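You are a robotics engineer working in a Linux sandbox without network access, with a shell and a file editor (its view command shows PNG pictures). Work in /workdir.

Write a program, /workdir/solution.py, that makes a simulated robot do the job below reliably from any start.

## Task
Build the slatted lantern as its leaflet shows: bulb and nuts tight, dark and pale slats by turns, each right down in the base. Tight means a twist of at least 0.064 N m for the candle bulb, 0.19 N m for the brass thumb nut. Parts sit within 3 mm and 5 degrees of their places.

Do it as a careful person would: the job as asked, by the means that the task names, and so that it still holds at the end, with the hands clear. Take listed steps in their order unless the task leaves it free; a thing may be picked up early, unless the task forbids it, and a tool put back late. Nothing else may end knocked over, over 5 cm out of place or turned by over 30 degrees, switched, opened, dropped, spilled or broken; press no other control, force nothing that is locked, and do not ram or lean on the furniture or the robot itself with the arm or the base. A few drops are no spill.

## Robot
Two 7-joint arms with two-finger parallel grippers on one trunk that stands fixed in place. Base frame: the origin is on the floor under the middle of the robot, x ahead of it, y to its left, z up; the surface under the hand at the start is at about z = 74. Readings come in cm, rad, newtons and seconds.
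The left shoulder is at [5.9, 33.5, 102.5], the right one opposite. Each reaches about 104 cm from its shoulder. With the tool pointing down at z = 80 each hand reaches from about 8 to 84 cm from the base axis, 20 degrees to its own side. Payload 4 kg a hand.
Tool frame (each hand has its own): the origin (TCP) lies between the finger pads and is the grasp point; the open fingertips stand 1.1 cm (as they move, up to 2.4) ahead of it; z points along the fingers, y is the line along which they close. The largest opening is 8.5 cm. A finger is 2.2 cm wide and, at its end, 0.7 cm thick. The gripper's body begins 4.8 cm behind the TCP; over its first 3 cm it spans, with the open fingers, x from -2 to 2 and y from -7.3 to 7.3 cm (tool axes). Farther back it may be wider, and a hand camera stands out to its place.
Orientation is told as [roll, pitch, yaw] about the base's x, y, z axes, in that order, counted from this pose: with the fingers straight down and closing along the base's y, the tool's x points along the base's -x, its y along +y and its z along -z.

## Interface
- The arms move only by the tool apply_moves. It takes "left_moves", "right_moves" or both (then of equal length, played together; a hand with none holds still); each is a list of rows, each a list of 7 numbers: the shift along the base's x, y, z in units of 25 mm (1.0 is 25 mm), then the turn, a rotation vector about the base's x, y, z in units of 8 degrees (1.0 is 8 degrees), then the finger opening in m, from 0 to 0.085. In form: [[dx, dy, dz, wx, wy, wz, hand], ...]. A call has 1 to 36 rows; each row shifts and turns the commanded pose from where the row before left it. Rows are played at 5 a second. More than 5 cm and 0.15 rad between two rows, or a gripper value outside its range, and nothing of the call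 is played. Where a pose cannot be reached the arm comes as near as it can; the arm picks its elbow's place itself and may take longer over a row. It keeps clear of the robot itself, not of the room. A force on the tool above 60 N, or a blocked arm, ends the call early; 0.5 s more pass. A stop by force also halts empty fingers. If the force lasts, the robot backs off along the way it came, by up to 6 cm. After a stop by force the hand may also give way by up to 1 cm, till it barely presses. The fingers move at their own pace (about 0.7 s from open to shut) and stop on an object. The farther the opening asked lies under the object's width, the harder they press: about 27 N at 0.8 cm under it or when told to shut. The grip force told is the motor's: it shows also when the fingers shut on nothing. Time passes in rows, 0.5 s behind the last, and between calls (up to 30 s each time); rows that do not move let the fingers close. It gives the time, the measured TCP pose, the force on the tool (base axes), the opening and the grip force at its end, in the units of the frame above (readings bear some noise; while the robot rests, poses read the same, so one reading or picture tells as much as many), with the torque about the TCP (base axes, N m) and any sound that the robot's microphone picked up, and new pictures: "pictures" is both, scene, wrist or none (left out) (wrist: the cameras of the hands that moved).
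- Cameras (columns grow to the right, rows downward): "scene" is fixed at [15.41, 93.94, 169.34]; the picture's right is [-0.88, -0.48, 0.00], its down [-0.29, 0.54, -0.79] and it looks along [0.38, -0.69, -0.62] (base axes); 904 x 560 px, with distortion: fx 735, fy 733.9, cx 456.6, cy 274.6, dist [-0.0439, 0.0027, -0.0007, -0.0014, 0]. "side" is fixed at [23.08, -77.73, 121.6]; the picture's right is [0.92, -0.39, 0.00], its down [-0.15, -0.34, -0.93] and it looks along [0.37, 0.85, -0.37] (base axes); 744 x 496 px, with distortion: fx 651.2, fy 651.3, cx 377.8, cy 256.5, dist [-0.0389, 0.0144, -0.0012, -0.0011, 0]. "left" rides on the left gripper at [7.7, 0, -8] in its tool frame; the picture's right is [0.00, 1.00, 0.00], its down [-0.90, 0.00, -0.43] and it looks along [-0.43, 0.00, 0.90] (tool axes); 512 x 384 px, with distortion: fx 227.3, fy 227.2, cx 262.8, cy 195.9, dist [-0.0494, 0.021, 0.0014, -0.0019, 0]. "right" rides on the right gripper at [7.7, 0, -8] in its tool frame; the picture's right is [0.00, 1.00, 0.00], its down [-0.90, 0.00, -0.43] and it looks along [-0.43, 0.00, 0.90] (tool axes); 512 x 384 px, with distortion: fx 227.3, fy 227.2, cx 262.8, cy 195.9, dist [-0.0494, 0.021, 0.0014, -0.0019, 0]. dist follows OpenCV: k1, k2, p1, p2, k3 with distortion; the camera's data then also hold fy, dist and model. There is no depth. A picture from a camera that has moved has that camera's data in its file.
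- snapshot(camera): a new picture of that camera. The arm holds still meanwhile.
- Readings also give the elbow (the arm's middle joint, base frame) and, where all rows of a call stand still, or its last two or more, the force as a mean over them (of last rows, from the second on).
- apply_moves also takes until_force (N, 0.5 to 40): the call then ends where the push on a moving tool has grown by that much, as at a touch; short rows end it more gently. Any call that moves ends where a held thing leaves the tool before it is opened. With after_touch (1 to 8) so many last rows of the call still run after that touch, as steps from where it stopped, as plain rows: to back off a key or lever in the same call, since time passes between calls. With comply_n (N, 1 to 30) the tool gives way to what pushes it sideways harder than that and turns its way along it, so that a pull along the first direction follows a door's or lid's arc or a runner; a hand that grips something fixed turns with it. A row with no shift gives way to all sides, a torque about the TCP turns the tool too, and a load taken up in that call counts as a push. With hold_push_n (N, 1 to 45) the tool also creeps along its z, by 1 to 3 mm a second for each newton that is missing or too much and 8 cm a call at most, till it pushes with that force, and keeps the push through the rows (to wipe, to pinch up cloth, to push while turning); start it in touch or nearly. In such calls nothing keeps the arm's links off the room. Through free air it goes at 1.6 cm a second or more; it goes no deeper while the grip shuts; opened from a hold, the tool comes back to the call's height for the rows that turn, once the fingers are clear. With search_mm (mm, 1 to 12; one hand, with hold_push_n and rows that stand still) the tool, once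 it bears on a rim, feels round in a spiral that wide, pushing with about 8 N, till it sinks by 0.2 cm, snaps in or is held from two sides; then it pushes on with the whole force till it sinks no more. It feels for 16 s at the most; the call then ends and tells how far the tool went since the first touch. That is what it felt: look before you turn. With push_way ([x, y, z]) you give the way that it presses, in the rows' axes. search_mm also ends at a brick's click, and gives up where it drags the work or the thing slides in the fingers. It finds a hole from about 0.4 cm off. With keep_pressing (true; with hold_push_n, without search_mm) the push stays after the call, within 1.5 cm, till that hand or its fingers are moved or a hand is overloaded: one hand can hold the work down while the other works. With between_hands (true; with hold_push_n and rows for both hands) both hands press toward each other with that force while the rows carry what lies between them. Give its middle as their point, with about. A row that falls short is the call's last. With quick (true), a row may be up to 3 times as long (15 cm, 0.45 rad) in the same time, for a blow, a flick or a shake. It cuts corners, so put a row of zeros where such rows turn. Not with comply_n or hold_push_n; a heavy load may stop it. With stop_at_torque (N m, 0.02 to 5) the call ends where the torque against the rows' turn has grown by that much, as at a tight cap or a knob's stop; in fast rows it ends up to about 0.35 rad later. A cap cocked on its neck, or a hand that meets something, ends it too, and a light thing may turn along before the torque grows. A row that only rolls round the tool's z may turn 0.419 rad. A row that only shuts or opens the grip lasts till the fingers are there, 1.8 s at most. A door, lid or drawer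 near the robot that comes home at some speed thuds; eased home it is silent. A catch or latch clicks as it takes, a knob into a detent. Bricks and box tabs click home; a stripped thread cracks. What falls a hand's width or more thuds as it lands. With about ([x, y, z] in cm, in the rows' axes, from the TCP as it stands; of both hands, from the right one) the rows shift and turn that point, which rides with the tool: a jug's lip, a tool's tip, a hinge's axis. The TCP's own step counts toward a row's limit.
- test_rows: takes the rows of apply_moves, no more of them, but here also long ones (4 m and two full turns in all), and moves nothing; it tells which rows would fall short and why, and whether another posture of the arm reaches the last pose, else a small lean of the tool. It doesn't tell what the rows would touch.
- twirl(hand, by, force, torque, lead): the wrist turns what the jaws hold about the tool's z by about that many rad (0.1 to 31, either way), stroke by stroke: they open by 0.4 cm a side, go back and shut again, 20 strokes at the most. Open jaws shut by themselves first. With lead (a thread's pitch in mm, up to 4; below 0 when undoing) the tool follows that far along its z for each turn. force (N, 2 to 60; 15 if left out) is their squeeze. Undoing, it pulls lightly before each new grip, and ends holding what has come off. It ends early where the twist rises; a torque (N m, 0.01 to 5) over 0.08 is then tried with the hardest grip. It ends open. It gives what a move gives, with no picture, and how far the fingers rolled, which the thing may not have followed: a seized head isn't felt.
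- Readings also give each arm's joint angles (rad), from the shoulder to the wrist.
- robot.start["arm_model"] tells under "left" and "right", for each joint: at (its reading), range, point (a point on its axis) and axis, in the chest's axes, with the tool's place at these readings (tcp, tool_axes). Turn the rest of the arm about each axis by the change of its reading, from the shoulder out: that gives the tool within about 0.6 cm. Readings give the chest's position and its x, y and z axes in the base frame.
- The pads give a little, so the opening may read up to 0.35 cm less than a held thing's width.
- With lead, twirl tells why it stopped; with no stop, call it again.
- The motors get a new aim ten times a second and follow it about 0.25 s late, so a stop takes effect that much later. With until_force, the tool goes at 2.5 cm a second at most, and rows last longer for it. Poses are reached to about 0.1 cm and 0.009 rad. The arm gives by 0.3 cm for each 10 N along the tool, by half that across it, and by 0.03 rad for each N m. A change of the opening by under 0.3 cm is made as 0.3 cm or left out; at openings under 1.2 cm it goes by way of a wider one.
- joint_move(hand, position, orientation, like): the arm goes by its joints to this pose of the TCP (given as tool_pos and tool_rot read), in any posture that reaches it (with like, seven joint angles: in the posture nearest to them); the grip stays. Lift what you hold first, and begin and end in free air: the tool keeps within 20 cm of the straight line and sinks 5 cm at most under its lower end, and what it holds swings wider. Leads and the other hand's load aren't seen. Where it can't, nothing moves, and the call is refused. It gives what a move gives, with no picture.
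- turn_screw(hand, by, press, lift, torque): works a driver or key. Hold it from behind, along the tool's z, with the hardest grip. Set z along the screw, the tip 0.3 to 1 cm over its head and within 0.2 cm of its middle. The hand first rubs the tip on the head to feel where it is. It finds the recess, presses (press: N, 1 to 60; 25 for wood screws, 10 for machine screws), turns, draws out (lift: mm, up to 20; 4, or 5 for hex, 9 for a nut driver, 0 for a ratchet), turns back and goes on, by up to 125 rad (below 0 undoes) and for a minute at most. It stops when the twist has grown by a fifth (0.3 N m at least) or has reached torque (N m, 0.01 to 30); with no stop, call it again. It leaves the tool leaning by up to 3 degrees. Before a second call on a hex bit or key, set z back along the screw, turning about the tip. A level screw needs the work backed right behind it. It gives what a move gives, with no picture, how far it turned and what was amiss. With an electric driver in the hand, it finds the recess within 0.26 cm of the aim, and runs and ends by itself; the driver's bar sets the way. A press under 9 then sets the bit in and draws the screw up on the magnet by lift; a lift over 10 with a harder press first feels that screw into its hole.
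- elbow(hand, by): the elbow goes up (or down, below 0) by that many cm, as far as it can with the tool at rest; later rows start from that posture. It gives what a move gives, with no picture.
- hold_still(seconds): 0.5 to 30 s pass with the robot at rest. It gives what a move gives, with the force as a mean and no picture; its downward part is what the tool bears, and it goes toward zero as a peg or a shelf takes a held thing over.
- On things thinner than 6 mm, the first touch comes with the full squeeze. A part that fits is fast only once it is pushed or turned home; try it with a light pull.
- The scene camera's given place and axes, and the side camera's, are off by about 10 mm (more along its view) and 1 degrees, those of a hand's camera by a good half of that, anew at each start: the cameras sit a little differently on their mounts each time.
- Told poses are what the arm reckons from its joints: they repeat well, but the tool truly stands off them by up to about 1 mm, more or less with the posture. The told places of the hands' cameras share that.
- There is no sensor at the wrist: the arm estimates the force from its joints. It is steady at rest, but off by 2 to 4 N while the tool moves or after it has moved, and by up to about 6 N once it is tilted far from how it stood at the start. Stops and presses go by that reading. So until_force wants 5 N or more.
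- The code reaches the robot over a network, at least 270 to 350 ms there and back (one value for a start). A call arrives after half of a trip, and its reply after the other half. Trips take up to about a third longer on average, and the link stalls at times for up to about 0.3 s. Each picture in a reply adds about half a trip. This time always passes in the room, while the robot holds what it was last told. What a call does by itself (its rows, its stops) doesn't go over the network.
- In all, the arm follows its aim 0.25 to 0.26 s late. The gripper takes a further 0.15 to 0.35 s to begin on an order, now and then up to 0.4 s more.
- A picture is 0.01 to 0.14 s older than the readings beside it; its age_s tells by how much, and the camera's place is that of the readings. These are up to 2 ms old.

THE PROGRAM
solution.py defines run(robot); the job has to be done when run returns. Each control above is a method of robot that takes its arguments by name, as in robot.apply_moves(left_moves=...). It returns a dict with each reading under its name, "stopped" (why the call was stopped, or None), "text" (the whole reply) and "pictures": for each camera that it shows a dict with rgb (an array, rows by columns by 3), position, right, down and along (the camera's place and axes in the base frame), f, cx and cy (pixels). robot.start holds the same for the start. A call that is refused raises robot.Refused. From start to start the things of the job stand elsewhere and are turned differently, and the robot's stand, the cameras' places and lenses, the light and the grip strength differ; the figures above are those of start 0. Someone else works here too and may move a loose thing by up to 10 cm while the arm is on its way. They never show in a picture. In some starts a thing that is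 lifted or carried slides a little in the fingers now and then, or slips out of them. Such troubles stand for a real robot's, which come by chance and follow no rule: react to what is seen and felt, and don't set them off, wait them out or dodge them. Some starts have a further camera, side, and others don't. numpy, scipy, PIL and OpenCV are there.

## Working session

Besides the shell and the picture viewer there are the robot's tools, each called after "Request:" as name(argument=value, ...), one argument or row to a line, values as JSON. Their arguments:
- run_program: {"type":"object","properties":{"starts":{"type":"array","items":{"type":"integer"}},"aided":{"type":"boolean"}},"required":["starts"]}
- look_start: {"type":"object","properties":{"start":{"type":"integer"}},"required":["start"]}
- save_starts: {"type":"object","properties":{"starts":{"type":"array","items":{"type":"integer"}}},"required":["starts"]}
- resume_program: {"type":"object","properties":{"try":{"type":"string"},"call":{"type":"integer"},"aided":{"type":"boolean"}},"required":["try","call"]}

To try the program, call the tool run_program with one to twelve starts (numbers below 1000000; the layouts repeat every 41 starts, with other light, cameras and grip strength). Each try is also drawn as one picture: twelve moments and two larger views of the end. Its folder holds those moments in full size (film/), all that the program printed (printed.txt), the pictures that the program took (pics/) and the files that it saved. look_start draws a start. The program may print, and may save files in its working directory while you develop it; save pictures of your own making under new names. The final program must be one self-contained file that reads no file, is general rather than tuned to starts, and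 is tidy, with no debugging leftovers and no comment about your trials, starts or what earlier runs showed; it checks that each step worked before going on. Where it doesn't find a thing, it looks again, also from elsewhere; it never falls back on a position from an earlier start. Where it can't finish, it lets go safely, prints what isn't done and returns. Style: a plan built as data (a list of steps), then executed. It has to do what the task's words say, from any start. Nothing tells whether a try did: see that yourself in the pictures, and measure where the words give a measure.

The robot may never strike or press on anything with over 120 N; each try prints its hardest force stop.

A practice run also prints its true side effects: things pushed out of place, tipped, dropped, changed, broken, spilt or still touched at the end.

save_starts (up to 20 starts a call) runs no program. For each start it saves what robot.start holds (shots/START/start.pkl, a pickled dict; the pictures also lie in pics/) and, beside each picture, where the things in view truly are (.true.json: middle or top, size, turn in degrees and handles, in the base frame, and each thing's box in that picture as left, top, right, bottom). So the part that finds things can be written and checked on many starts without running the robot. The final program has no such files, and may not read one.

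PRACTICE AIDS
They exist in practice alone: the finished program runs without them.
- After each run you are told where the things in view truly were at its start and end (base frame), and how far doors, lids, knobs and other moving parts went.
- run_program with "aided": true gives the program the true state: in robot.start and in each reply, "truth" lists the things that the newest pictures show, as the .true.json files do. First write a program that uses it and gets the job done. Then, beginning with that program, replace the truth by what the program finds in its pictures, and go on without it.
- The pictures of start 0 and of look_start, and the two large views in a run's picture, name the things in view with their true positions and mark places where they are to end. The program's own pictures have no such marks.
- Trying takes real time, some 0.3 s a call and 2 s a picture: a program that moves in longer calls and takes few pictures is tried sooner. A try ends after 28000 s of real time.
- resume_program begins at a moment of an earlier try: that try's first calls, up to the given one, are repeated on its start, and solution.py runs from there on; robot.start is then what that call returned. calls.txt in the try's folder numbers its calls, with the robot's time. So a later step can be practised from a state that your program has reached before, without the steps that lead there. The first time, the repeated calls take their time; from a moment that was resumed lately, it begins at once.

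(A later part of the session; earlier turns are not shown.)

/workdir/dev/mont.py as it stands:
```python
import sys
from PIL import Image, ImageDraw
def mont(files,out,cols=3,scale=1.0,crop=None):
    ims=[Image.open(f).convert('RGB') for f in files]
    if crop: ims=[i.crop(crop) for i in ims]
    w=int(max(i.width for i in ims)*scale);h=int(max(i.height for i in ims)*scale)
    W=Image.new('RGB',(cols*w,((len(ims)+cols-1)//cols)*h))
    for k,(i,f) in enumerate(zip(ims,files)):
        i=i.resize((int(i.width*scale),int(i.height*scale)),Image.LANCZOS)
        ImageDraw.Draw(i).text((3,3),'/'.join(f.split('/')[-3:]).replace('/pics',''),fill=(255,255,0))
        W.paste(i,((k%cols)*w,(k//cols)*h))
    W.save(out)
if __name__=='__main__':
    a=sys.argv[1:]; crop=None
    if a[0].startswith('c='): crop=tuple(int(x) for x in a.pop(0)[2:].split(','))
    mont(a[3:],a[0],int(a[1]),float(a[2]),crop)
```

```bash
cd /workdir; d=$(ls -d runs/* | tail -1); head -60 $d/printed.txt | cut -c1-330
```

```text
== brass collar real 4
at pick      l t=16.2 [75.79 16.87 77.52] yaw 15 lean 10 err 0.10 0.31 f [ 0.  -0.9 -0.9] tq [ 0.21 -0.21  0.02] op 7.53 sq 0.2 q [-0.4   0.84  1.06  2.38] 
gripped      l t=18.3 [75.75 16.89 77.47] yaw 15 lean 10 err 0.08 0.35 f [-0.2 -0.7 -0.7] tq [ 0.18 -0.18 -0.02] op 5.63 sq 25.2 q [-0.4   0.84  1.06  2.38] 
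lifted       l t=21.5 [75.82 16.96 97.56] yaw 15 lean 10 err 0.03 0.12 f [-0.7 -0.2 -0.9] tq [ 0.1  -0.2   0.03] op 5.63 sq 25.3 q [-0.43  0.45  1.55  2.52] 
hover        l t=26.6 [66.85  1.   83.36] yaw -0 lean 10 err 0.06 0.14 f [ 0.5 -0.7 -1.2] tq [0.04 0.01 0.15] op 5.63 sq 25.3 q [-0.44  0.97  1.09  2.36] 
down (0, 0)  l t=30.8 [66.84  1.01 79.85] yaw -0 lean 10 err 0.00 0.00 f [-0.2 -0.7  0.3] tq [ 0.14 -0.09  0.12] op 5.63 sq 25.2 q [-0.42  1.    1.02  2.34] stopped in row 8 (left hand): the force on the tool changed by as much as was asked; the commanded pose now lies on the row's line, as far along as the tool got
    left joints allow a turn about the tool's z of: [0.873, -6.109] | stopped in row 8 (left hand): the force on the tool changed by as much as was asked; the commanded pose now lies on the row's line, as far along as the tool got
left         l t=35.6 [66.8   0.99 97.6 ] yaw -0 lean 10 err 0.06 0.31 f [-0.1 -1.  -0.5] tq [ 0.21 -0.11  0.07] op 6.55 sq 0.0 q [-0.47  0.7   1.44  2.46] 
   truth [([67.1, 1.0, 78.3], -104.0, 0)]
== candle bulb real 43
at pick      r t=50.4 [ 61.39 -13.39  82.  ] yaw -45 lean 10 err 0.10 0.05 f [-0.1 -0.5  2.4] tq [ 0.07 -0.08 -0.12] op 5.32 sq 0.0 q [-0.42  1.35  0.98  1.54] 
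gripped      r t=53.1 [ 61.42 -13.35  81.99] yaw -45 lean 10 err 0.11 0.12 f [ 0.2 -2.   4.8] tq [ 0.13 -0.02 -0.13] op 3.44 sq 26.0 q [-0.42  1.35  0.99  1.54] 
lifted       r t=56.0 [ 61.32 -13.24 101.68] yaw -45 lean 10 err 0.12 0.37 f [-0.2 -0.9 -0.9] tq [ 0.22  0.1  -0.19] op 3.44 sq 25.3 q [-0.49  1.03  1.45  1.72] 
hover        r t=61.1 [66.85  1.   87.68] yaw 0 lean 10 err 0.13 0.10 f [-0.3 -1.1  0.9] tq [ 0.1   0.04 -0.15] op 3.44 sq 24.8 q [-0.6   0.84  1.25  2.32] 
down (0, 0)  r t=64.6 [66.83  1.06 86.03] yaw 0 lean 10 err 0.00 0.00 f [-1.8 -1.4  1.7] tq [ 0.2  -0.14 -0.07] op 3.44 sq 25.1 q [-0.59  0.88  1.21  2.3 ] stopped in row 6 (right hand): the force on the tool changed by as much as was asked; the commanded pose now lies on the row's line, as far along as the tool got
    right joints allow a turn about the tool's z of: [5.934, -0.873] | stopped in row 6 (right hand): the force on the tool changed by as much as was asked; the commanded pose now lies on the row's line, as far along as the tool got
left         r t=68.9 [66.67  1.   97.58] yaw 0 lean 10 err 0.17 0.11 f [-0.2 -0.7 -0.2] tq [ 0.14 -0.08 -0.34] op 4.4 sq 0.1 q [-0.61  0.64  1.49  2.4 ] 
   truth [([66.9, 1.0, 83.9], -45.0, 0)]
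over bulb    r t=74.2 [66.9   0.92 86.04] yaw -60 lean 0 err 0.15 0.39 f [ 0.2 -0.4  0.7] tq [ 0.05  0.02 -0.29] op 4.73 sq 0.0 q [-0.46  0.5   1.5   1.46] 
twirl        r t=124.9 [66.9   1.03 85.52] yaw 120 lean 1 err 0.00 0.00 f [-0.4 -1.7  0.9] tq [ 0.13 -0.1  -0.07] op 5.12 sq 0.0 q [ 0.11  0.55  1.44 -1.52] 
    fingers rolled: 12.566 | strokes: 5
   truth [([66.9, 0.9, 83.3], -45.0, 0)]
twirl        r t=167.5 [66.91  0.99 85.27] yaw -174 lean 1 err 0.00 0.00 f [ 0.6 -1.6  0.8] tq [ 0.2   0.02 -0.21] op 5.12 sq 0.0 q [-0.03  0.57  1.42 -0.41] the twist at the wrist rose to the torque asked for
    fingers rolled: 5.952 | strokes: 4 | stopped: the twist at the wrist rose to the torque asked for
   truth [([66.9, 0.9, 83.0], -39.0, 0)]
== opal shade real 288
at pick      l t=186.6 [64.6  20.64 85.82] yaw -0 lean 20 err 0.20 0.53 f [ 1.  -1.5 -0.1] tq [0.37 0.06 0.19] op 6.89 sq 0.0 q [-0.37  1.61  0.6   2.41] 
gripped      l t=188.3 [64.62 20.67 85.85] yaw -0 lean 20 err 0.19 0.53 f [ 1.1 -1.2  0.1] tq [0.35 0.06 0.18] op 5.01 sq 21.4 q [-0.37  1.61  0.6   2.41] 
lifted       l t=191.3 [ 64.75  20.56 105.91] yaw -0 lean 20 err 0.17 0.26 f [-1.5 -0.7 -1.4] tq [ 0.14 -0.29 -0.06] op 5.01 sq 21.7 q [-0.54  1.26  1.13  2.63] 
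hover        l t=195.4 [66.76  0.89 98.51] yaw -0 lean 20 err 0.15 0.24 f [ 0.8 -0.9 -0.3] tq [0.27 0.06 0.03] op 5.01 sq 21.0 q [-0.43  0.99  1.17  2.33] 
down (0, 0)  l t=202.3 [66.71  0.98 88.56] yaw -0 lean 20 err 0.00 0.00 f [-0.5 -2.2  0.7] tq [0.43 0.   0.25] op 5.01 sq 21.0 q [-0.39  1.17  0.93  2.22] stopped in row 21 (left hand): the force on the tool changed by as much as was asked; the commanded pose now lies on the row's line, as far along as the tool got
    left joints allow a turn about the tool's z of: [1.047, -6.283] | stopped in row 21 (left hand): the force on the tool changed by as much as was asked; the commanded pose now lies on the row's line, as far along as the tool got
left         l t=206.3 [66.68  1.02 97.61] yaw -0 lean 20 err 0.06 0.11 f [-1.  -1.9 -1.2] tq [ 0.42 -0.31 -0.02] op 5.91 sq 0.1 q [-0.44  1.02  1.14  2.31] 
   truth [([67.1, 0.9, 83.4], 115.0, 0)]
== corner sleeve real 330
at pick      l t=214.7 [58.13 23.45 88.13] yaw 15 lean 20 err 0.08 0.47 f [-0.5  0.2  0.3] tq [ 0.08 -0.17  0.13] op 3.39 sq 0.1 q [-0.31  1.81  0.6   2.07] 
gripped      l t=216.1 [58.13 23.47 88.17] yaw 15 lean 20 err 0.10 0.45 f [-0.5  0.1  0.6] tq [ 0.09 -0.16  0.14] op 1.51 sq 21.9 q [-0.31  1.81  0.6   2.07] 
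lifted       l t=219.0 [ 58.06  23.44 108.14] yaw 15 lean 20 err 0.06 0.23 f [ 0.7 -1.1 -1.5] tq [ 0.31 -0.13  0.06] op 1.51 sq 21.4 q [-0.48  1.43  1.15  2.38] 
hover        l t=222.9 [ 72.34   7.01 105.97] yaw -15 lean 20 err 0.12 0.37 f [-0.4 -2.4  0.5] tq [ 0.37 -0.22  0.1 ] op 1.51 sq 21.2 q [-0.56  0.71  1.34  2.83] 
down (0, 0)  l t=226.4 [ 72.48   6.87 104.57] yaw -15 lean 20 err 0.00 0.00 f [-1.1 -2.2  0. ] tq [ 0.48 -0.34  0.19] op 1.51 sq 21.0 q [-0.56  0.73  1.32  2.82] stopped in row 6 (left hand): the force on the tool changed by as much as was asked; the commanded pose now lies on the row's line, as far along as the tool got
    left joints allow a turn about the tool's z of: [0.349, -6.283] | stopped in row 6 (left hand): the force on the tool changed by as much as was asked; the commanded pose now lies on the row's line, as far along as the tool got
down (0.1, 0) l t=235.1 [72.47  6.84 90.55] yaw -15 lean 20 err 0.00 0.00 f [-1.1 -0.9  1.3] tq [ 0.25 -0.15  0.05] op 1.51 sq 21.3 q [-0.52  1.07  0.94  2.7 ] stopped in row 32 (left hand): the force on the tool changed by as much as was asked; the commanded pose now lies on the row's line, as far along as the tool got
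    left joints allow a turn about the tool's z of: [0.524, -6.283] | stopped in row 32 (left hand): the force on the tool changed by as much as was asked; the commanded pose now lies on the row's line, as far along as the tool got
left         l t=239.6 [72.45  6.93 97.55] yaw -15 lean 20 err 0.14 0.00 f [-0.2 -1.4 -1.4] tq [ 0.4  -0.07  0.06] op 2.52 sq 0.0 q [-0.55  0.95  1.1   2.75] 
   truth [([58.5, 40.0, 81.7], -90.0, 0), ([58.5, 34.5, 81.7], -90.0, 0), ([58.5, 29.0, 81.7], -90.0, 0), ([72.7, 6.7, 84.1], -123.0, 0)]
== corner sleeve real 385
at pick      l t=248.3 [58.35 28.86 88.27] yaw 30 lean 10 err 0.16 0.45 f [-0.4 -0.3  0.7] tq [0.11 0.02 0.1 ] op 3.44 sq 0.1 q [-0.37  1.63  0.84  2.14] 
gripped      l t=249.7 [58.34 28.88 88.31] yaw 30 lean 10 err 0.15 0.45 f [-0.5 -0.3  1. ] tq [0.11 0.   0.09] op 1.57 sq 20.0 q [-0.37  1.63  0.84  2.14] 
lifted       l t=252.6 [ 58.2   29.02 108.16] yaw 30 lean 10 err 0.17 0.21 f [-0.4 -0.8 -1.1] tq [ 0.23 -0.09 -0.1 ] op 1.51 sq 19.9 q [-0.46  1.23  1.39  2.31] 
hover        l t=256.6 [ 60.84   6.86 105.87] yaw 15 lean 10 err 0.23 0.20 f [-0.5  0.  -0.5] tq [ 0.19 -0.1  -0.05] op 1.51 sq 20.3 q [-0.49  0.91  1.5   2.19] 
down (0, 0)  l t=265.6 [61.02  6.7  90.72] yaw 15 lean 10 err 0.00 0.00 f [-0.1 -0.7  2.3] tq [ 0.06 -0.16 -0.03] op 1.51 sq 19.9 q [-0.46  1.24  1.11  2.08] stopped in row 32 (left hand): the force on the tool changed by as much as was asked; the commanded pose now lies on the row's line, as far along as the tool got
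    left joints allow a turn about the tool's z of: [1.222, -6.109] | stopped in row 32 (left hand): the force on the tool changed by as much as was asked; the commanded pose now lies on the row's line, as far along as the tool got
left         l t=269.2 [60.95  6.76 97.53] yaw 15 lean 10 err 0.10 0.00 f [-0.9 -0.9 -0.6] tq [ 0.22 -0.37 -0.01] op 2.52 sq 0.1 q [-0.48  1.12  1.27  2.13] 
   truth [([58.5, 40.0, 81.7], -90.0, 0), ([58.5, 34.5, 81.7], -90.0, 0), ([61.1, 6.7, 84.1], -102.0, 0), ([72.7, 6.7, 84.1], -123.0, 0)]
== corner sleeve real 433
at pick      l t=278.6 [58.06 34.38 88.13] yaw 15 lean 20 err 0.11 0.24 f [-0.6 -0.3  0.5] tq [ 0.18 -0.16 -0.12] op 3.44 sq 0.3 q [-0.36  1.86  0.52  2.33] 
gripped      l t=280.1 [58.06 34.34 88.19] yaw 15 lean 20 err 0.13 0.08 f [ 0.2 -1.  -0.1] tq [ 0.3  -0.11 -0.11] op 1.51 sq 20.1 q [-0.37  1.86  0.53  2.33] 
lifted       l t=283.6 [ 58.18  34.45 108.22] yaw 15 lean 20 err 0.13 0.30 f [ 0.1 -0.3 -2.2] tq [ 0.36 -0.23 -0.17] op 1.51 sq 19.5 q [-0.57  1.47  1.09  2.63] 
hover        l t=288.9 [ 60.82  -4.78 105.89] yaw 0 lean 20 err 0.06 0.17 f [-1.2 -1.8  0. ] tq [ 0.36 -0.15  0.08] op 1.51 sq 19.4 q [-0.55  0.87  1.39  2.22] 
down (0, 0)  l t=292.4 [ 60.81  -4.81 104.58] yaw 0 lean 20 err 0.00 0.00 f [-0.6 -1.9  0. ] tq [ 0.2  -0.2   0.05] op 1.48 sq 18.2 q [-0.55  0.9   1.36  2.2 ] stopped in row 5 (left hand): the force on the tool changed by as much as was asked; the commanded pose now lies on the row's line, as far along as the tool got
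```

```bash
cd /workdir; d=runs/005_start4; grep -E '^(down|hover)' $d/printed.txt | sed -n '13,24p' | cut -c1-150; ls $d/pics/*.png | xargs -n1 basename | tr '\n' ' '; python3 dev/mont.py v/a.png 4 0.9 $(ls $d/pics/*.png | tail -n +5 | awk 'NR==2||NR==3||NR==6||NR==7||NR==10||NR==12||NR==13||NR==16||NR==20||NR==24||NR==28||NR==29')
```

```text
down (0, 0)  l t=292.4 [ 60.81  -4.81 104.58] yaw 0 lean 20 err 0.00 0.00 f [-0.6 -1.9  0. ] tq [ 0.2  -0.2   0.05] op 1.48 sq 18.2 q [-0.55  0.9   1.
down (0.1, 0) l t=295.4 [ 60.84  -4.79 104.51] yaw -0 lean 20 err 0.00 0.00 f [-0.2 -1.1 -0.7] tq [ 0.27 -0.2  -0.12] op 1.48 sq 18.3 q [-0.55  0.92  
down (-0.1, 0) l t=298.1 [ 60.68  -4.86 105.47] yaw -0 lean 20 err 0.00 0.00 f [-1.4 -1.3  1.4] tq [ 0.26 -0.24  0.  ] op 1.48 sq 18.8 q [-0.54  0.88 
down (0, 0.1) l t=300.7 [ 60.83  -4.71 105.46] yaw 0 lean 20 err 0.00 0.00 f [ 0.1 -1.5  1.4] tq [ 0.36 -0.2   0.1 ] op 1.48 sq 19.1 q [-0.55  0.88  1
down (0, -0.1) l t=303.3 [ 60.77  -4.86 105.45] yaw 0 lean 20 err 0.00 0.00 f [-0.2 -1.3  0.7] tq [ 0.31 -0.08  0.13] op 1.48 sq 19.1 q [-0.55  0.89  
down (0.15, 0.15) l t=306.0 [ 60.93  -4.64 105.43] yaw -0 lean 20 err 0.00 0.00 f [ 0.3 -0.7 -0.6] tq [ 0.15 -0.04  0.12] op 1.48 sq 19.0 q [-0.54  0.
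down (-0.15, 0.15) l t=308.6 [ 60.65  -4.69 105.43] yaw 0 lean 20 err 0.00 0.00 f [ 0.4 -1.3 -1.1] tq [ 0.39 -0.21 -0.02] op 1.48 sq 18.3 q [-0.54  0.
down (-0.15, -0.15) l t=311.2 [ 60.64  -4.88 105.43] yaw 0 lean 20 err 0.00 0.00 f [-0.4 -1.7 -0.4] tq [ 0.47 -0.1   0.11] op 1.48 sq 19.2 q [-0.54  0
down (0.15, -0.15) l t=314.6 [ 60.96  -4.95 105.42] yaw 0 lean 20 err 0.00 0.00 f [ 0.3 -1.9  0.4] tq [ 0.37 -0.13  0.1 ] op 1.48 sq 18.9 q [-0.54  0.
hover        l t=345.1 [ 72.44  -4.28 105.67] yaw -75 lean 40 err 0.29 0.34 f [-1.4 -1.7 -0.1] tq [ 0.3  -0.29  0.23] op 1.51 sq 20.6 q [ 0.03  0.67  
down (0, 0)  l t=353.9 [72.62 -4.04 90.31] yaw -75 lean 40 err 0.00 0.00 f [-1.  -1.4  4.5] tq [ 0.15 -0.25  0.18] op 1.51 sq 20.2 q [-0.04  0.97  0.9
000_left.png 000_right.png 000_scene.png 000_side.png 007_left.png 015_left.png 020_left.png 022_left.png 029_right.png 037_right.png 042_right.png 044_right.png 050_right.png 053_right.png 060_left.png 067_left.png 072_left.png 074_left.png 078_left.png 085_left.png 092_left.png 094_left.png 097_left.png 104_left.png 109_left.png 111_left.png 114_left.png 121_left.png 143_left.png 145_left.png 148_left.png 156_left.png 161_left.png 163_left.png 
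```

View /workdir/v/a.png

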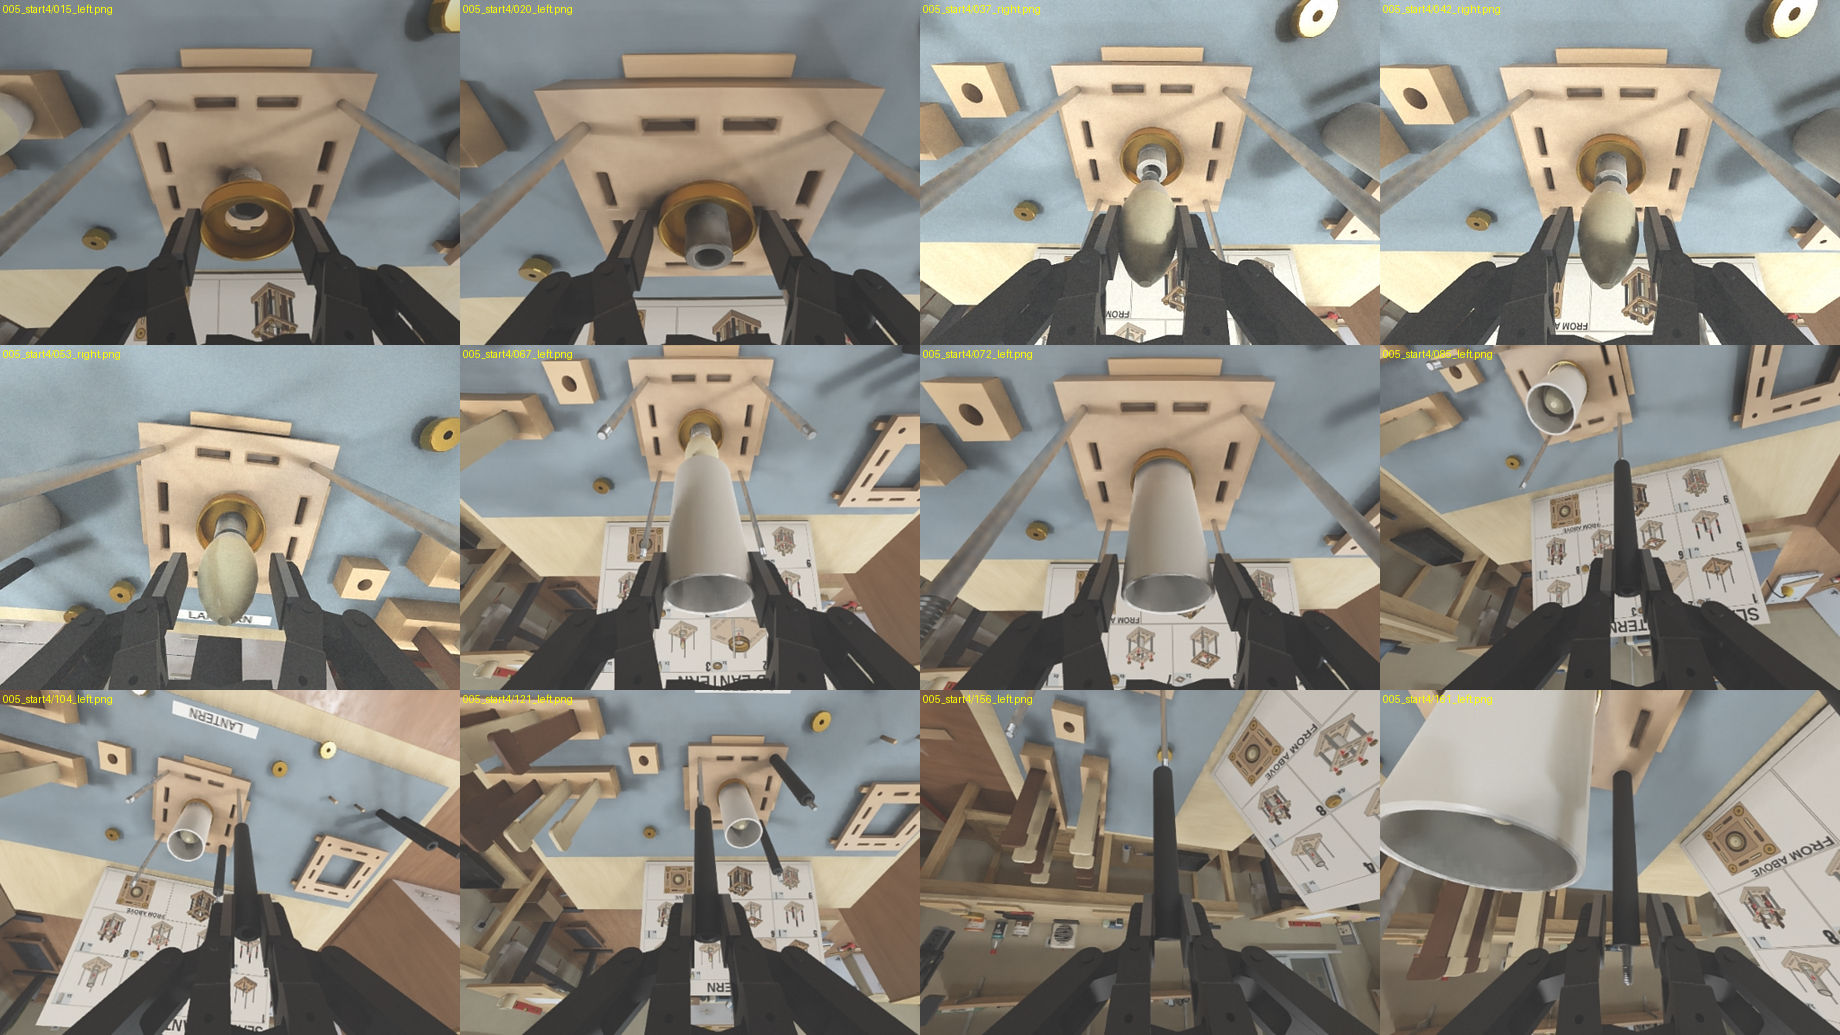

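```bash
cd /workdir; ls dev dev/src runs; wc -l dev/src/*.py dev/*.py; cat dev/src/a_geom.py dev/src/b_arm.py
```

```text
dev:
ba.py
cam.py
d4_left.npy
d4_right.npy
e1.py
e2.py
e3.py
exp_common.py
lib0.py
mk.sh
mont.py
src
t1.py
t2.py
truthbench.py
vt.py

dev/src:
a_geom.py
b_arm.py
c_kit.py
d_plan.py

runs:
003_start4
004_start4
005_start4
  187 dev/src/a_geom.py
  199 dev/src/b_arm.py
   88 dev/src/c_kit.py
  152 dev/src/d_plan.py
   32 dev/ba.py
   36 dev/cam.py
   19 dev/e1.py
   25 dev/e2.py
   29 dev/e3.py
   44 dev/exp_common.py
   41 dev/lib0.py
   16 dev/mont.py
   11 dev/t1.py
   25 dev/t2.py
   14 dev/truthbench.py
   19 dev/vt.py
  937 total
import math
from dataclasses import dataclass, field
from functools import lru_cache
from itertools import combinations, product

import cv2
import numpy as np
from scipy import ndimage
from scipy.optimize import least_squares
from scipy.spatial.transform import Rotation

# ----------------------------------------------------------------------------------------------
# Poses and solids. Lengths are in cm, angles in rad; a pose is a 4 x 4 matrix.
# ----------------------------------------------------------------------------------------------

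DEG = math.pi / 180
X, Y, Z = np.eye(3)
DOWN = np.diag([-1.0, 1.0, -1.0])


class Trouble(Exception):
    """A step did not work out."""


def unit(v):
    v = np.asarray(v, float)
    return v / np.maximum(np.linalg.norm(v, axis=-1, keepdims=True), 1e-12)


def length(v):
    return float(np.linalg.norm(v))


def wrap(angle, period=2 * math.pi):
    return (angle + period / 2) % period - period / 2


def turn(vector):
    return cv2.Rodrigues(np.asarray(vector, float))[0]


def turn_vector(matrix):
    return Rotation.from_matrix(matrix).as_rotvec()


def turn_between(a, b):
    """The smallest turn that takes direction a to direction b."""
    axis = np.cross(a, b)
    if length(axis) < 1e-9:
        return np.eye(3) if np.dot(a, b) > 0 else turn(math.pi * unit(np.cross(a, [0.3, 0.9, 0.1])))
    return turn(unit(axis) * math.atan2(length(axis), np.dot(a, b)))


def angle_between(a, b):
    return math.atan2(length(np.cross(a, b)), np.dot(a, b))


def pose(position=(0, 0, 0), axes=None):
    result = np.eye(4)
    result[:3, 3] = position
    if axes is not None:
        result[:3, :3] = axes
    return result


def inverse(p):
    return pose(-p[:3, :3].T @ p[:3, 3], p[:3, :3].T)


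def carry(p, points):
    return np.asarray(points, float) @ p[:3, :3].T + p[:3, 3]


def shifted(p, shift):
    return pose(shift) @ p


def turned(p, vector, about):
    return pose(about, turn(vector)) @ pose(-np.asarray(about)) @ p


def gap_between(a, b):
    """Distance and angle between two poses."""
    return length(a[:3, 3] - b[:3, 3]), length(turn_vector(a[:3, :3] @ b[:3, :3].T))


def heading(p):
    return math.atan2(p[1, 0], p[0, 0])


def tilt(p):
    return angle_between(p[:3, 2], Z)


def facing(yaw, lean):
    """Tool axes with the fingers leaning from straight down toward yaw; the camera trails."""
    return turn(yaw * Z) @ turn(-lean * Y) @ DOWN


@dataclass
class Solid:
    """A box, a cylinder along z or an ellipsoid, by its middle pose and its half sizes."""
    form: str
    place: np.ndarray
    half: np.ndarray

    def at(self, p):
        return Solid(self.form, p @ self.place, self.half)

    def distance(self, points):
        local = (points - self.place[:3, 3]) @ self.place[:3, :3]
        if self.form == "egg":
            size = np.linalg.norm(local / self.half, axis=-1)
            return size * (size - 1) / np.maximum(np.linalg.norm(local / self.half ** 2, axis=-1), 1e-9)
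        if self.form == "box":
            out = np.abs(local) - self.half
        else:
            out = np.stack([np.hypot(local[..., 0], local[..., 1]) - self.half[0],
                            np.abs(local[..., 2]) - self.half[2]], -1)
        return np.linalg.norm(np.maximum(out, 0), axis=-1) + np.minimum(out.max(-1), 0)

    def extent(self):
        reach = np.abs(self.place[:3, :3]) @ self.half
        return self.place[:3, 3] - reach, self.place[:3, 3] + reach

    def skin(self, spacing):
        """Points spread over the surface."""
        ticks = [np.linspace(-h, h, max(2, math.ceil(2 * h / spacing) + 1)) for h in self.half]
        if self.form == "box":
            grid = np.stack(np.meshgrid(*ticks), -1).reshape(-1, 3)
            return carry(self.place, grid[(np.abs(grid) >= self.half - 1e-9).any(1)])
        count = max(8, math.ceil(2 * math.pi * self.half[0] / spacing))
        angle, z = np.meshgrid(np.arange(count) * 2 * math.pi / count, ticks[2])
        radius = self.half[0] * (np.sqrt(np.maximum(1 - (z / self.half[2]) ** 2, 0)) if self.form == "egg" else 1)
        return carry(self.place, np.stack([radius * np.cos(angle), radius * np.sin(angle), z], -1).reshape(-1, 3))

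    def blocks(self, eye, points, slack=0.08):
        """Which of the sight lines from the eye to the points pass through this solid."""
        half = np.maximum(self.half - slack, 0.02)
        start = (eye - self.place[:3, 3]) @ self.place[:3, :3] / half
        way = (points - eye) @ self.place[:3, :3] / half
        enter, leave = np.zeros(len(points)), np.ones(len(points))
        round_axes = {"box": 0, "rod": 2, "egg": 3}[self.form]
        if round_axes:
            s, w = start[:round_axes], way[:, :round_axes]
            a, b = np.maximum((w * w).sum(1), 1e-12), w @ s
            root = np.sqrt(np.maximum(b * b - a * (s @ s - 1), 0))
            enter, leave = np.maximum(enter, (-b - root) / a), np.minimum(leave, (-b + root) / a)
        for k in range(round_axes, 3):
            w = np.where(np.abs(way[:, k]) < 1e-9, 1e-9, way[:, k])
            near, far = (-1 - start[k]) / w, (1 - start[k]) / w
            enter, leave = np.maximum(enter, np.minimum(near, far)), np.minimum(leave, np.maximum(near, far))
        return leave > enter


def box(x, y, z):
    """A box between two bounds along each axis."""
    bounds = np.array([x, y, z], float)
    return Solid("box", pose(bounds.mean(1)), np.abs(bounds[:, 1] - bounds[:, 0]) / 2)


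def rod(radius, low, high, x=0.0, y=0.0, form="rod"):
    return Solid(form, pose((x, y, (low + high) / 2)), np.array([radius, radius, (high - low) / 2]))


def bar(a, b, half_x, half_y, form="box"):
    """A box or cylinder that runs from point a to point b."""
    a, b = np.asarray(a, float), np.asarray(b, float)
    return Solid(form, pose((a + b) / 2, turn_between(Z, unit(b - a))), np.array([half_x, half_y, length(b - a) / 2]))


def clearance(points, margins, solids, cap=1.5):
    """The least room, beyond their margins, between some points and some solids."""
    points = points.reshape(-1, 3)
    margins = np.resize(margins, len(points))
    reach = cap + margins.max()
    low, high = points.min(0) - reach, points.max(0) + reach
    least = cap
    for solid in solids:
        a, b = solid.extent()
        if (a > high).any() or (b < low).any():
            continue
        near = ((points > a - reach) & (points < b + reach)).all(1)
        if near.any():
            least = min(least, (solid.distance(points[near]) - margins[near]).min())
    return least


# ----------------------------------------------------------------------------------------------
# The hand's shape, the arm's reach and its moves
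# ----------------------------------------------------------------------------------------------

WIDEST = 8.5
FAR_REACH, NEAR_REACH = 72.6, 27.0          # shoulder to wrist
ROLL_RANGE = (-2.85, 3.3)                   # the last joint; the elbow swings out for the upper end
CAMERA_MOUNT = pose((7.7, 0, -8), np.array([[0, -0.9026, -0.4306], [1, 0, 0], [0, -0.4306, 0.9026]]))


def fingertip(opening):
    """How far the fingertips stand ahead of the TCP."""
    return 1.1 + 0.93 * (math.sqrt(5.715 ** 2 - (opening / 2 - 0.49) ** 2) - 4.3)


@lru_cache(None)
def hand_solids(opening):
    """The hand in its tool frame, as pairs of a solid and the room to keep round it."""
    tip, half = fingertip(opening), opening / 2
    knuckle = 5.2 + 0.16 * opening, -6.3 - 0.27 * opening
    solids = []
    for s in (-1, 1):
        joint = (0, s * (half + 1.9), tip - 4.5)
        solids += [(box((-1.1, 1.1), (s * half, s * (half + 0.75)), (tip - 3.8, tip)), 0.08),
                   (box((-0.75, 0.75), (s * (half + 0.7), s * (half + 1.3)), (tip - 4.2, tip - 1.6)), 0.15),
                   (box((-1.9, 1.9), (s * (half + 0.1), s * (half + 1.6)), (tip - 5.3, tip - 3.9)), 0.25),
                   (box((-1.4, 1.4), (s * (half + 1.6), s * (half + 2.9)), (tip - 5.6, tip - 3.9)), 0.25),
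                   (bar(joint, (0, s * knuckle[0], knuckle[1] - 0.6), 1.4, 0.7), 0.3),
                   (bar((0, s * (half + 0.8), tip - 4.8), (0, s * 1.3, -7.6), 1.9, 0.6), 0.3)]
    solids += [(box((-2, 2), (-4.2, 4.2), (-10, -6.5)), 0.4),
               (box((-2, 2), (-2, 2), (-6.5, -4.8)), 0.3),
               (rod(3.9, -22, -9.7), 0.4),
               (rod(4.7, -35, -22), 0.8),
               (box((-5.8, -2), (-1.7, 1.7), (-11.8, -8)), 0.4),
               (box((3.5, 7.4), (-4.6, 4.6), (-16.3, -13.4)), 0.5),
               (bar((3.6, 0, -12.1), (7.2, 0, -10.2), 0.6, 0.6), 0.5),
               (bar((7.65, 0, -8.3), (8.75, 0, -10.9), 1.3, 1.4), 0.6)]
    return solids


@lru_cache(None)
def hand_skin(opening):
    """Points on the hand, and the room that each is to keep."""
    skins = [(solid.skin(0.75 if room < 0.2 else 1.0 if room < 0.7 else 1.8), room)
             for solid, room in hand_solids(opening)]
    return np.vstack([s for s, _ in skins]), np.concatenate([np.full(len(s), room) for s, room in skins])


def swing_and_yaw(axes):
    """Splits tool axes into a yaw about the vertical and the level turn that follows it."""
    swing = turn_between(-Z, axes[:, 2])
    return turn_vector(swing), heading(swing.T @ axes @ DOWN)


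def line(a, b, step=2.0, turn_step=0.1):
    """Poses on the straight way from a to b, without a."""
    distance, angle = gap_between(a, b)
    count = max(1, math.ceil(max(distance / step, angle / turn_step)))
    vector = turn_vector(b[:3, :3] @ a[:3, :3].T)
    return [pose(a[:3, 3] + t * (b[:3, 3] - a[:3, 3]), turn(t * vector) @ a[:3, :3])
            for t in np.arange(1, count + 1) / count]


class Arm:
    """One arm: what it can reach, what it was last told, and its moves."""

    def __init__(self, robot, side):
        self.robot, self.side = robot, side
        self.sign = 1 if side == "left" else -1
        model = robot.start["arm_model"][side]
        points = np.array(model["point"]) + robot.start["chest position"]
        tcp = np.array(model["tcp"]) + robot.start["chest position"]
        self.shoulder = points[1]
        self.links = length(points[3] - points[1]), length(points[5] - points[3]), length(tcp - points[5])
        self.read(robot.start)
        self.aim = self.tool.copy()
        self.grip = WIDEST
        self.held = None
        self.lens_error = np.zeros(6)
        self.flange = np.eye(3)
        self.flange = self.joint_axes(self.joints).T @ self.mirror(self.tool[:3, :3])

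    def read(self, reply):
        def value(name):
            return np.array(reply[f"{self.side}_{name}"], float)
        self.reply = reply
        self.tool = pose(value("tool_pos"), Rotation.from_euler("xyz", value("tool_rot")).as_matrix() @ DOWN)
        self.force, self.torque = value("contact_force"), value("torque")
        self.opening, self.squeeze = float(value("opening")), float(value("finger_force"))
        self.joints, self.elbow = value("joint angles"), value("elbow")

    # Reach

    def mirror(self, axes):
        flip = np.diag([1.0, self.sign, 1.0])
        return flip @ axes @ flip

    @staticmethod
    def joint_axes(joints):
        axes = np.eye(3)
        for angle, axis in zip(joints, (-Z, Y, Z, Y, Z, Y, Z)):
            axes = axes @ turn(angle * axis)
        return axes

    def wrist(self, tool):
        return tool[:3, 3] - self.links[2] * tool[:3, 2]

    def stretch(self, tool):
        return length(self.wrist(tool) - self.shoulder)

    def elbow_for(self, tool, swivel=0.5):
        """Where the elbow is when it is swung outward from its highest place by the swivel."""
        upper, fore, _ = self.links
        span = min(max(self.stretch(tool), 12.0), upper + fore - 0.01)
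        along = unit(self.wrist(tool) - self.shoulder)
        out = unit(np.cross(Z, along))
        foot = (upper ** 2 - fore ** 2 + span ** 2) / (2 * span)
        away = math.cos(swivel) * np.cross(along, out) + math.sin(swivel) * self.sign * out
        return self.shoulder + foot * along + math.sqrt(upper ** 2 - foot ** 2) * away

    def wrist_joints(self, tool):
        """The bend of the wrist and the roll of the last joint in the usual posture."""
        flip = np.array([1.0, self.sign, 1.0])
        fore = unit(self.wrist(tool) - self.elbow_for(tool)) * flip
        local = (self.mirror(tool[:3, :3]) @ self.flange.T).T @ fore
        roll = math.atan2(local[1], -local[0])
        return math.acos(np.clip(local[2], -1, 1)), (roll - ROLL_RANGE[1]) % (2 * math.pi) + ROLL_RANGE[1] - 2 * math.pi

    def strain(self, tool):
        """0 for an easy pose, rising to 1 at the limit of what the arm can do."""
        stretch = self.stretch(tool)
        bend, roll = self.wrist_joints(tool)
        return max(0.0, (stretch - FAR_REACH) / 4 + 1, (NEAR_REACH - stretch) / 6 + 1, (bend - 1.65) / 0.3,
                   (0.7 - bend) / 0.4, (roll - ROLL_RANGE[1]) / 0.5 + 1, (ROLL_RANGE[0] - roll) / 0.3 + 1)

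    def within_reach(self, tool):
        """The pose, leaned toward the shoulder about its TCP as far as the reach demands."""
        inward = self.shoulder - tool[:3, 3]
        for _ in range(60):
            if self.stretch(tool) <= FAR_REACH and self.wrist_joints(tool)[0] < 1.92:
                break
            tool = turned(tool, DEG * unit(np.cross(-tool[:3, 2], inward)), tool[:3, 3])
        return tool

    def sweep(self, a, b):
        """Poses from a to b that roll the hand the way round that its last joint allows."""
        (swing_a, yaw_a), (swing_b, yaw_b) = swing_and_yaw(a[:3, :3]), swing_and_yaw(b[:3, :3])
        for extra in (0, 2 * math.pi, -2 * math.pi):
            yaw = wrap(yaw_b - yaw_a) + extra
            count = max(1, math.ceil(max(length(b[:3, 3] - a[:3, 3]) / 3, (abs(yaw) + length(swing_b - swing_a)) / 0.13)))
            path = [self.within_reach(pose(a[:3, 3] + t * (b[:3, 3] - a[:3, 3]),
                                           turn(swing_a + t * (swing_b - swing_a)) @ facing(yaw_a + t * yaw, 0)))
                    for t in np.arange(1, count + 1) / count]
            rolls = [self.wrist_joints(p)[1] for p in [a] + path]
            if abs(np.unwrap(rolls)[-1] - rolls[-1]) < 1 and np.unwrap(rolls).max() < ROLL_RANGE[1] + 0.15:
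                return path
        return None

    def solids(self, tool=None):
        """The hand and the forearm where they stand."""
        elbow = self.elbow if tool is None else self.elbow_for(tool)
        tool = self.tool if tool is None else tool
        hand = [solid.at(tool) for solid, _ in hand_solids(round(self.opening, 1))]
        return hand + [bar(self.wrist(tool), elbow, 5, 5, "rod")]

    # Moves

    def rows(self, path):
        rows, last = [], self.aim
        for goal in path:
            for p in line(last, goal, 4.8, 0.145):
                rows.append([*((p[:3, 3] - last[:3, 3]) / 2.5), *(turn_vector(p[:3, :3] @ last[:3, :3].T) / (8 * DEG)),
                             self.grip / 100])
                last = p
        return [[float(v) for v in row] for row in rows]

    def follow(self, path, rest=0, **options):
        """Plays a path; tells why it ended early, or None."""
        rows = self.rows(path) + [[0.0] * 6 + [self.grip / 100]] * rest
        size = math.ceil(len(rows) / math.ceil(len(rows) / 36))
        for first in range(0, len(rows), size):
            self.read(self.robot.apply_moves(**{f"{self.side}_moves": rows[first:first + size]}, **options))
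            if self.reply["stopped"]:
                break
        goal = path[-1] if path else self.aim
        distance, angle = gap_between(self.tool, goal)
        missed = "fell short" if distance > 0.4 or angle > 0.03 else None
        self.aim = self.tool.copy() if self.reply["stopped"] or missed else goal.copy()
        return self.reply["stopped"] or missed

    def nudge(self, goal, step=2.0, **options):
        """A short straight move by which the measured pose is to get to the goal."""
        return self.follow(line(self.aim, goal @ inverse(self.tool) @ self.aim, step), **options)

        self.grip = min(max(opening, 0.0), WIDEST)
        self.follow([], rest=1)
```

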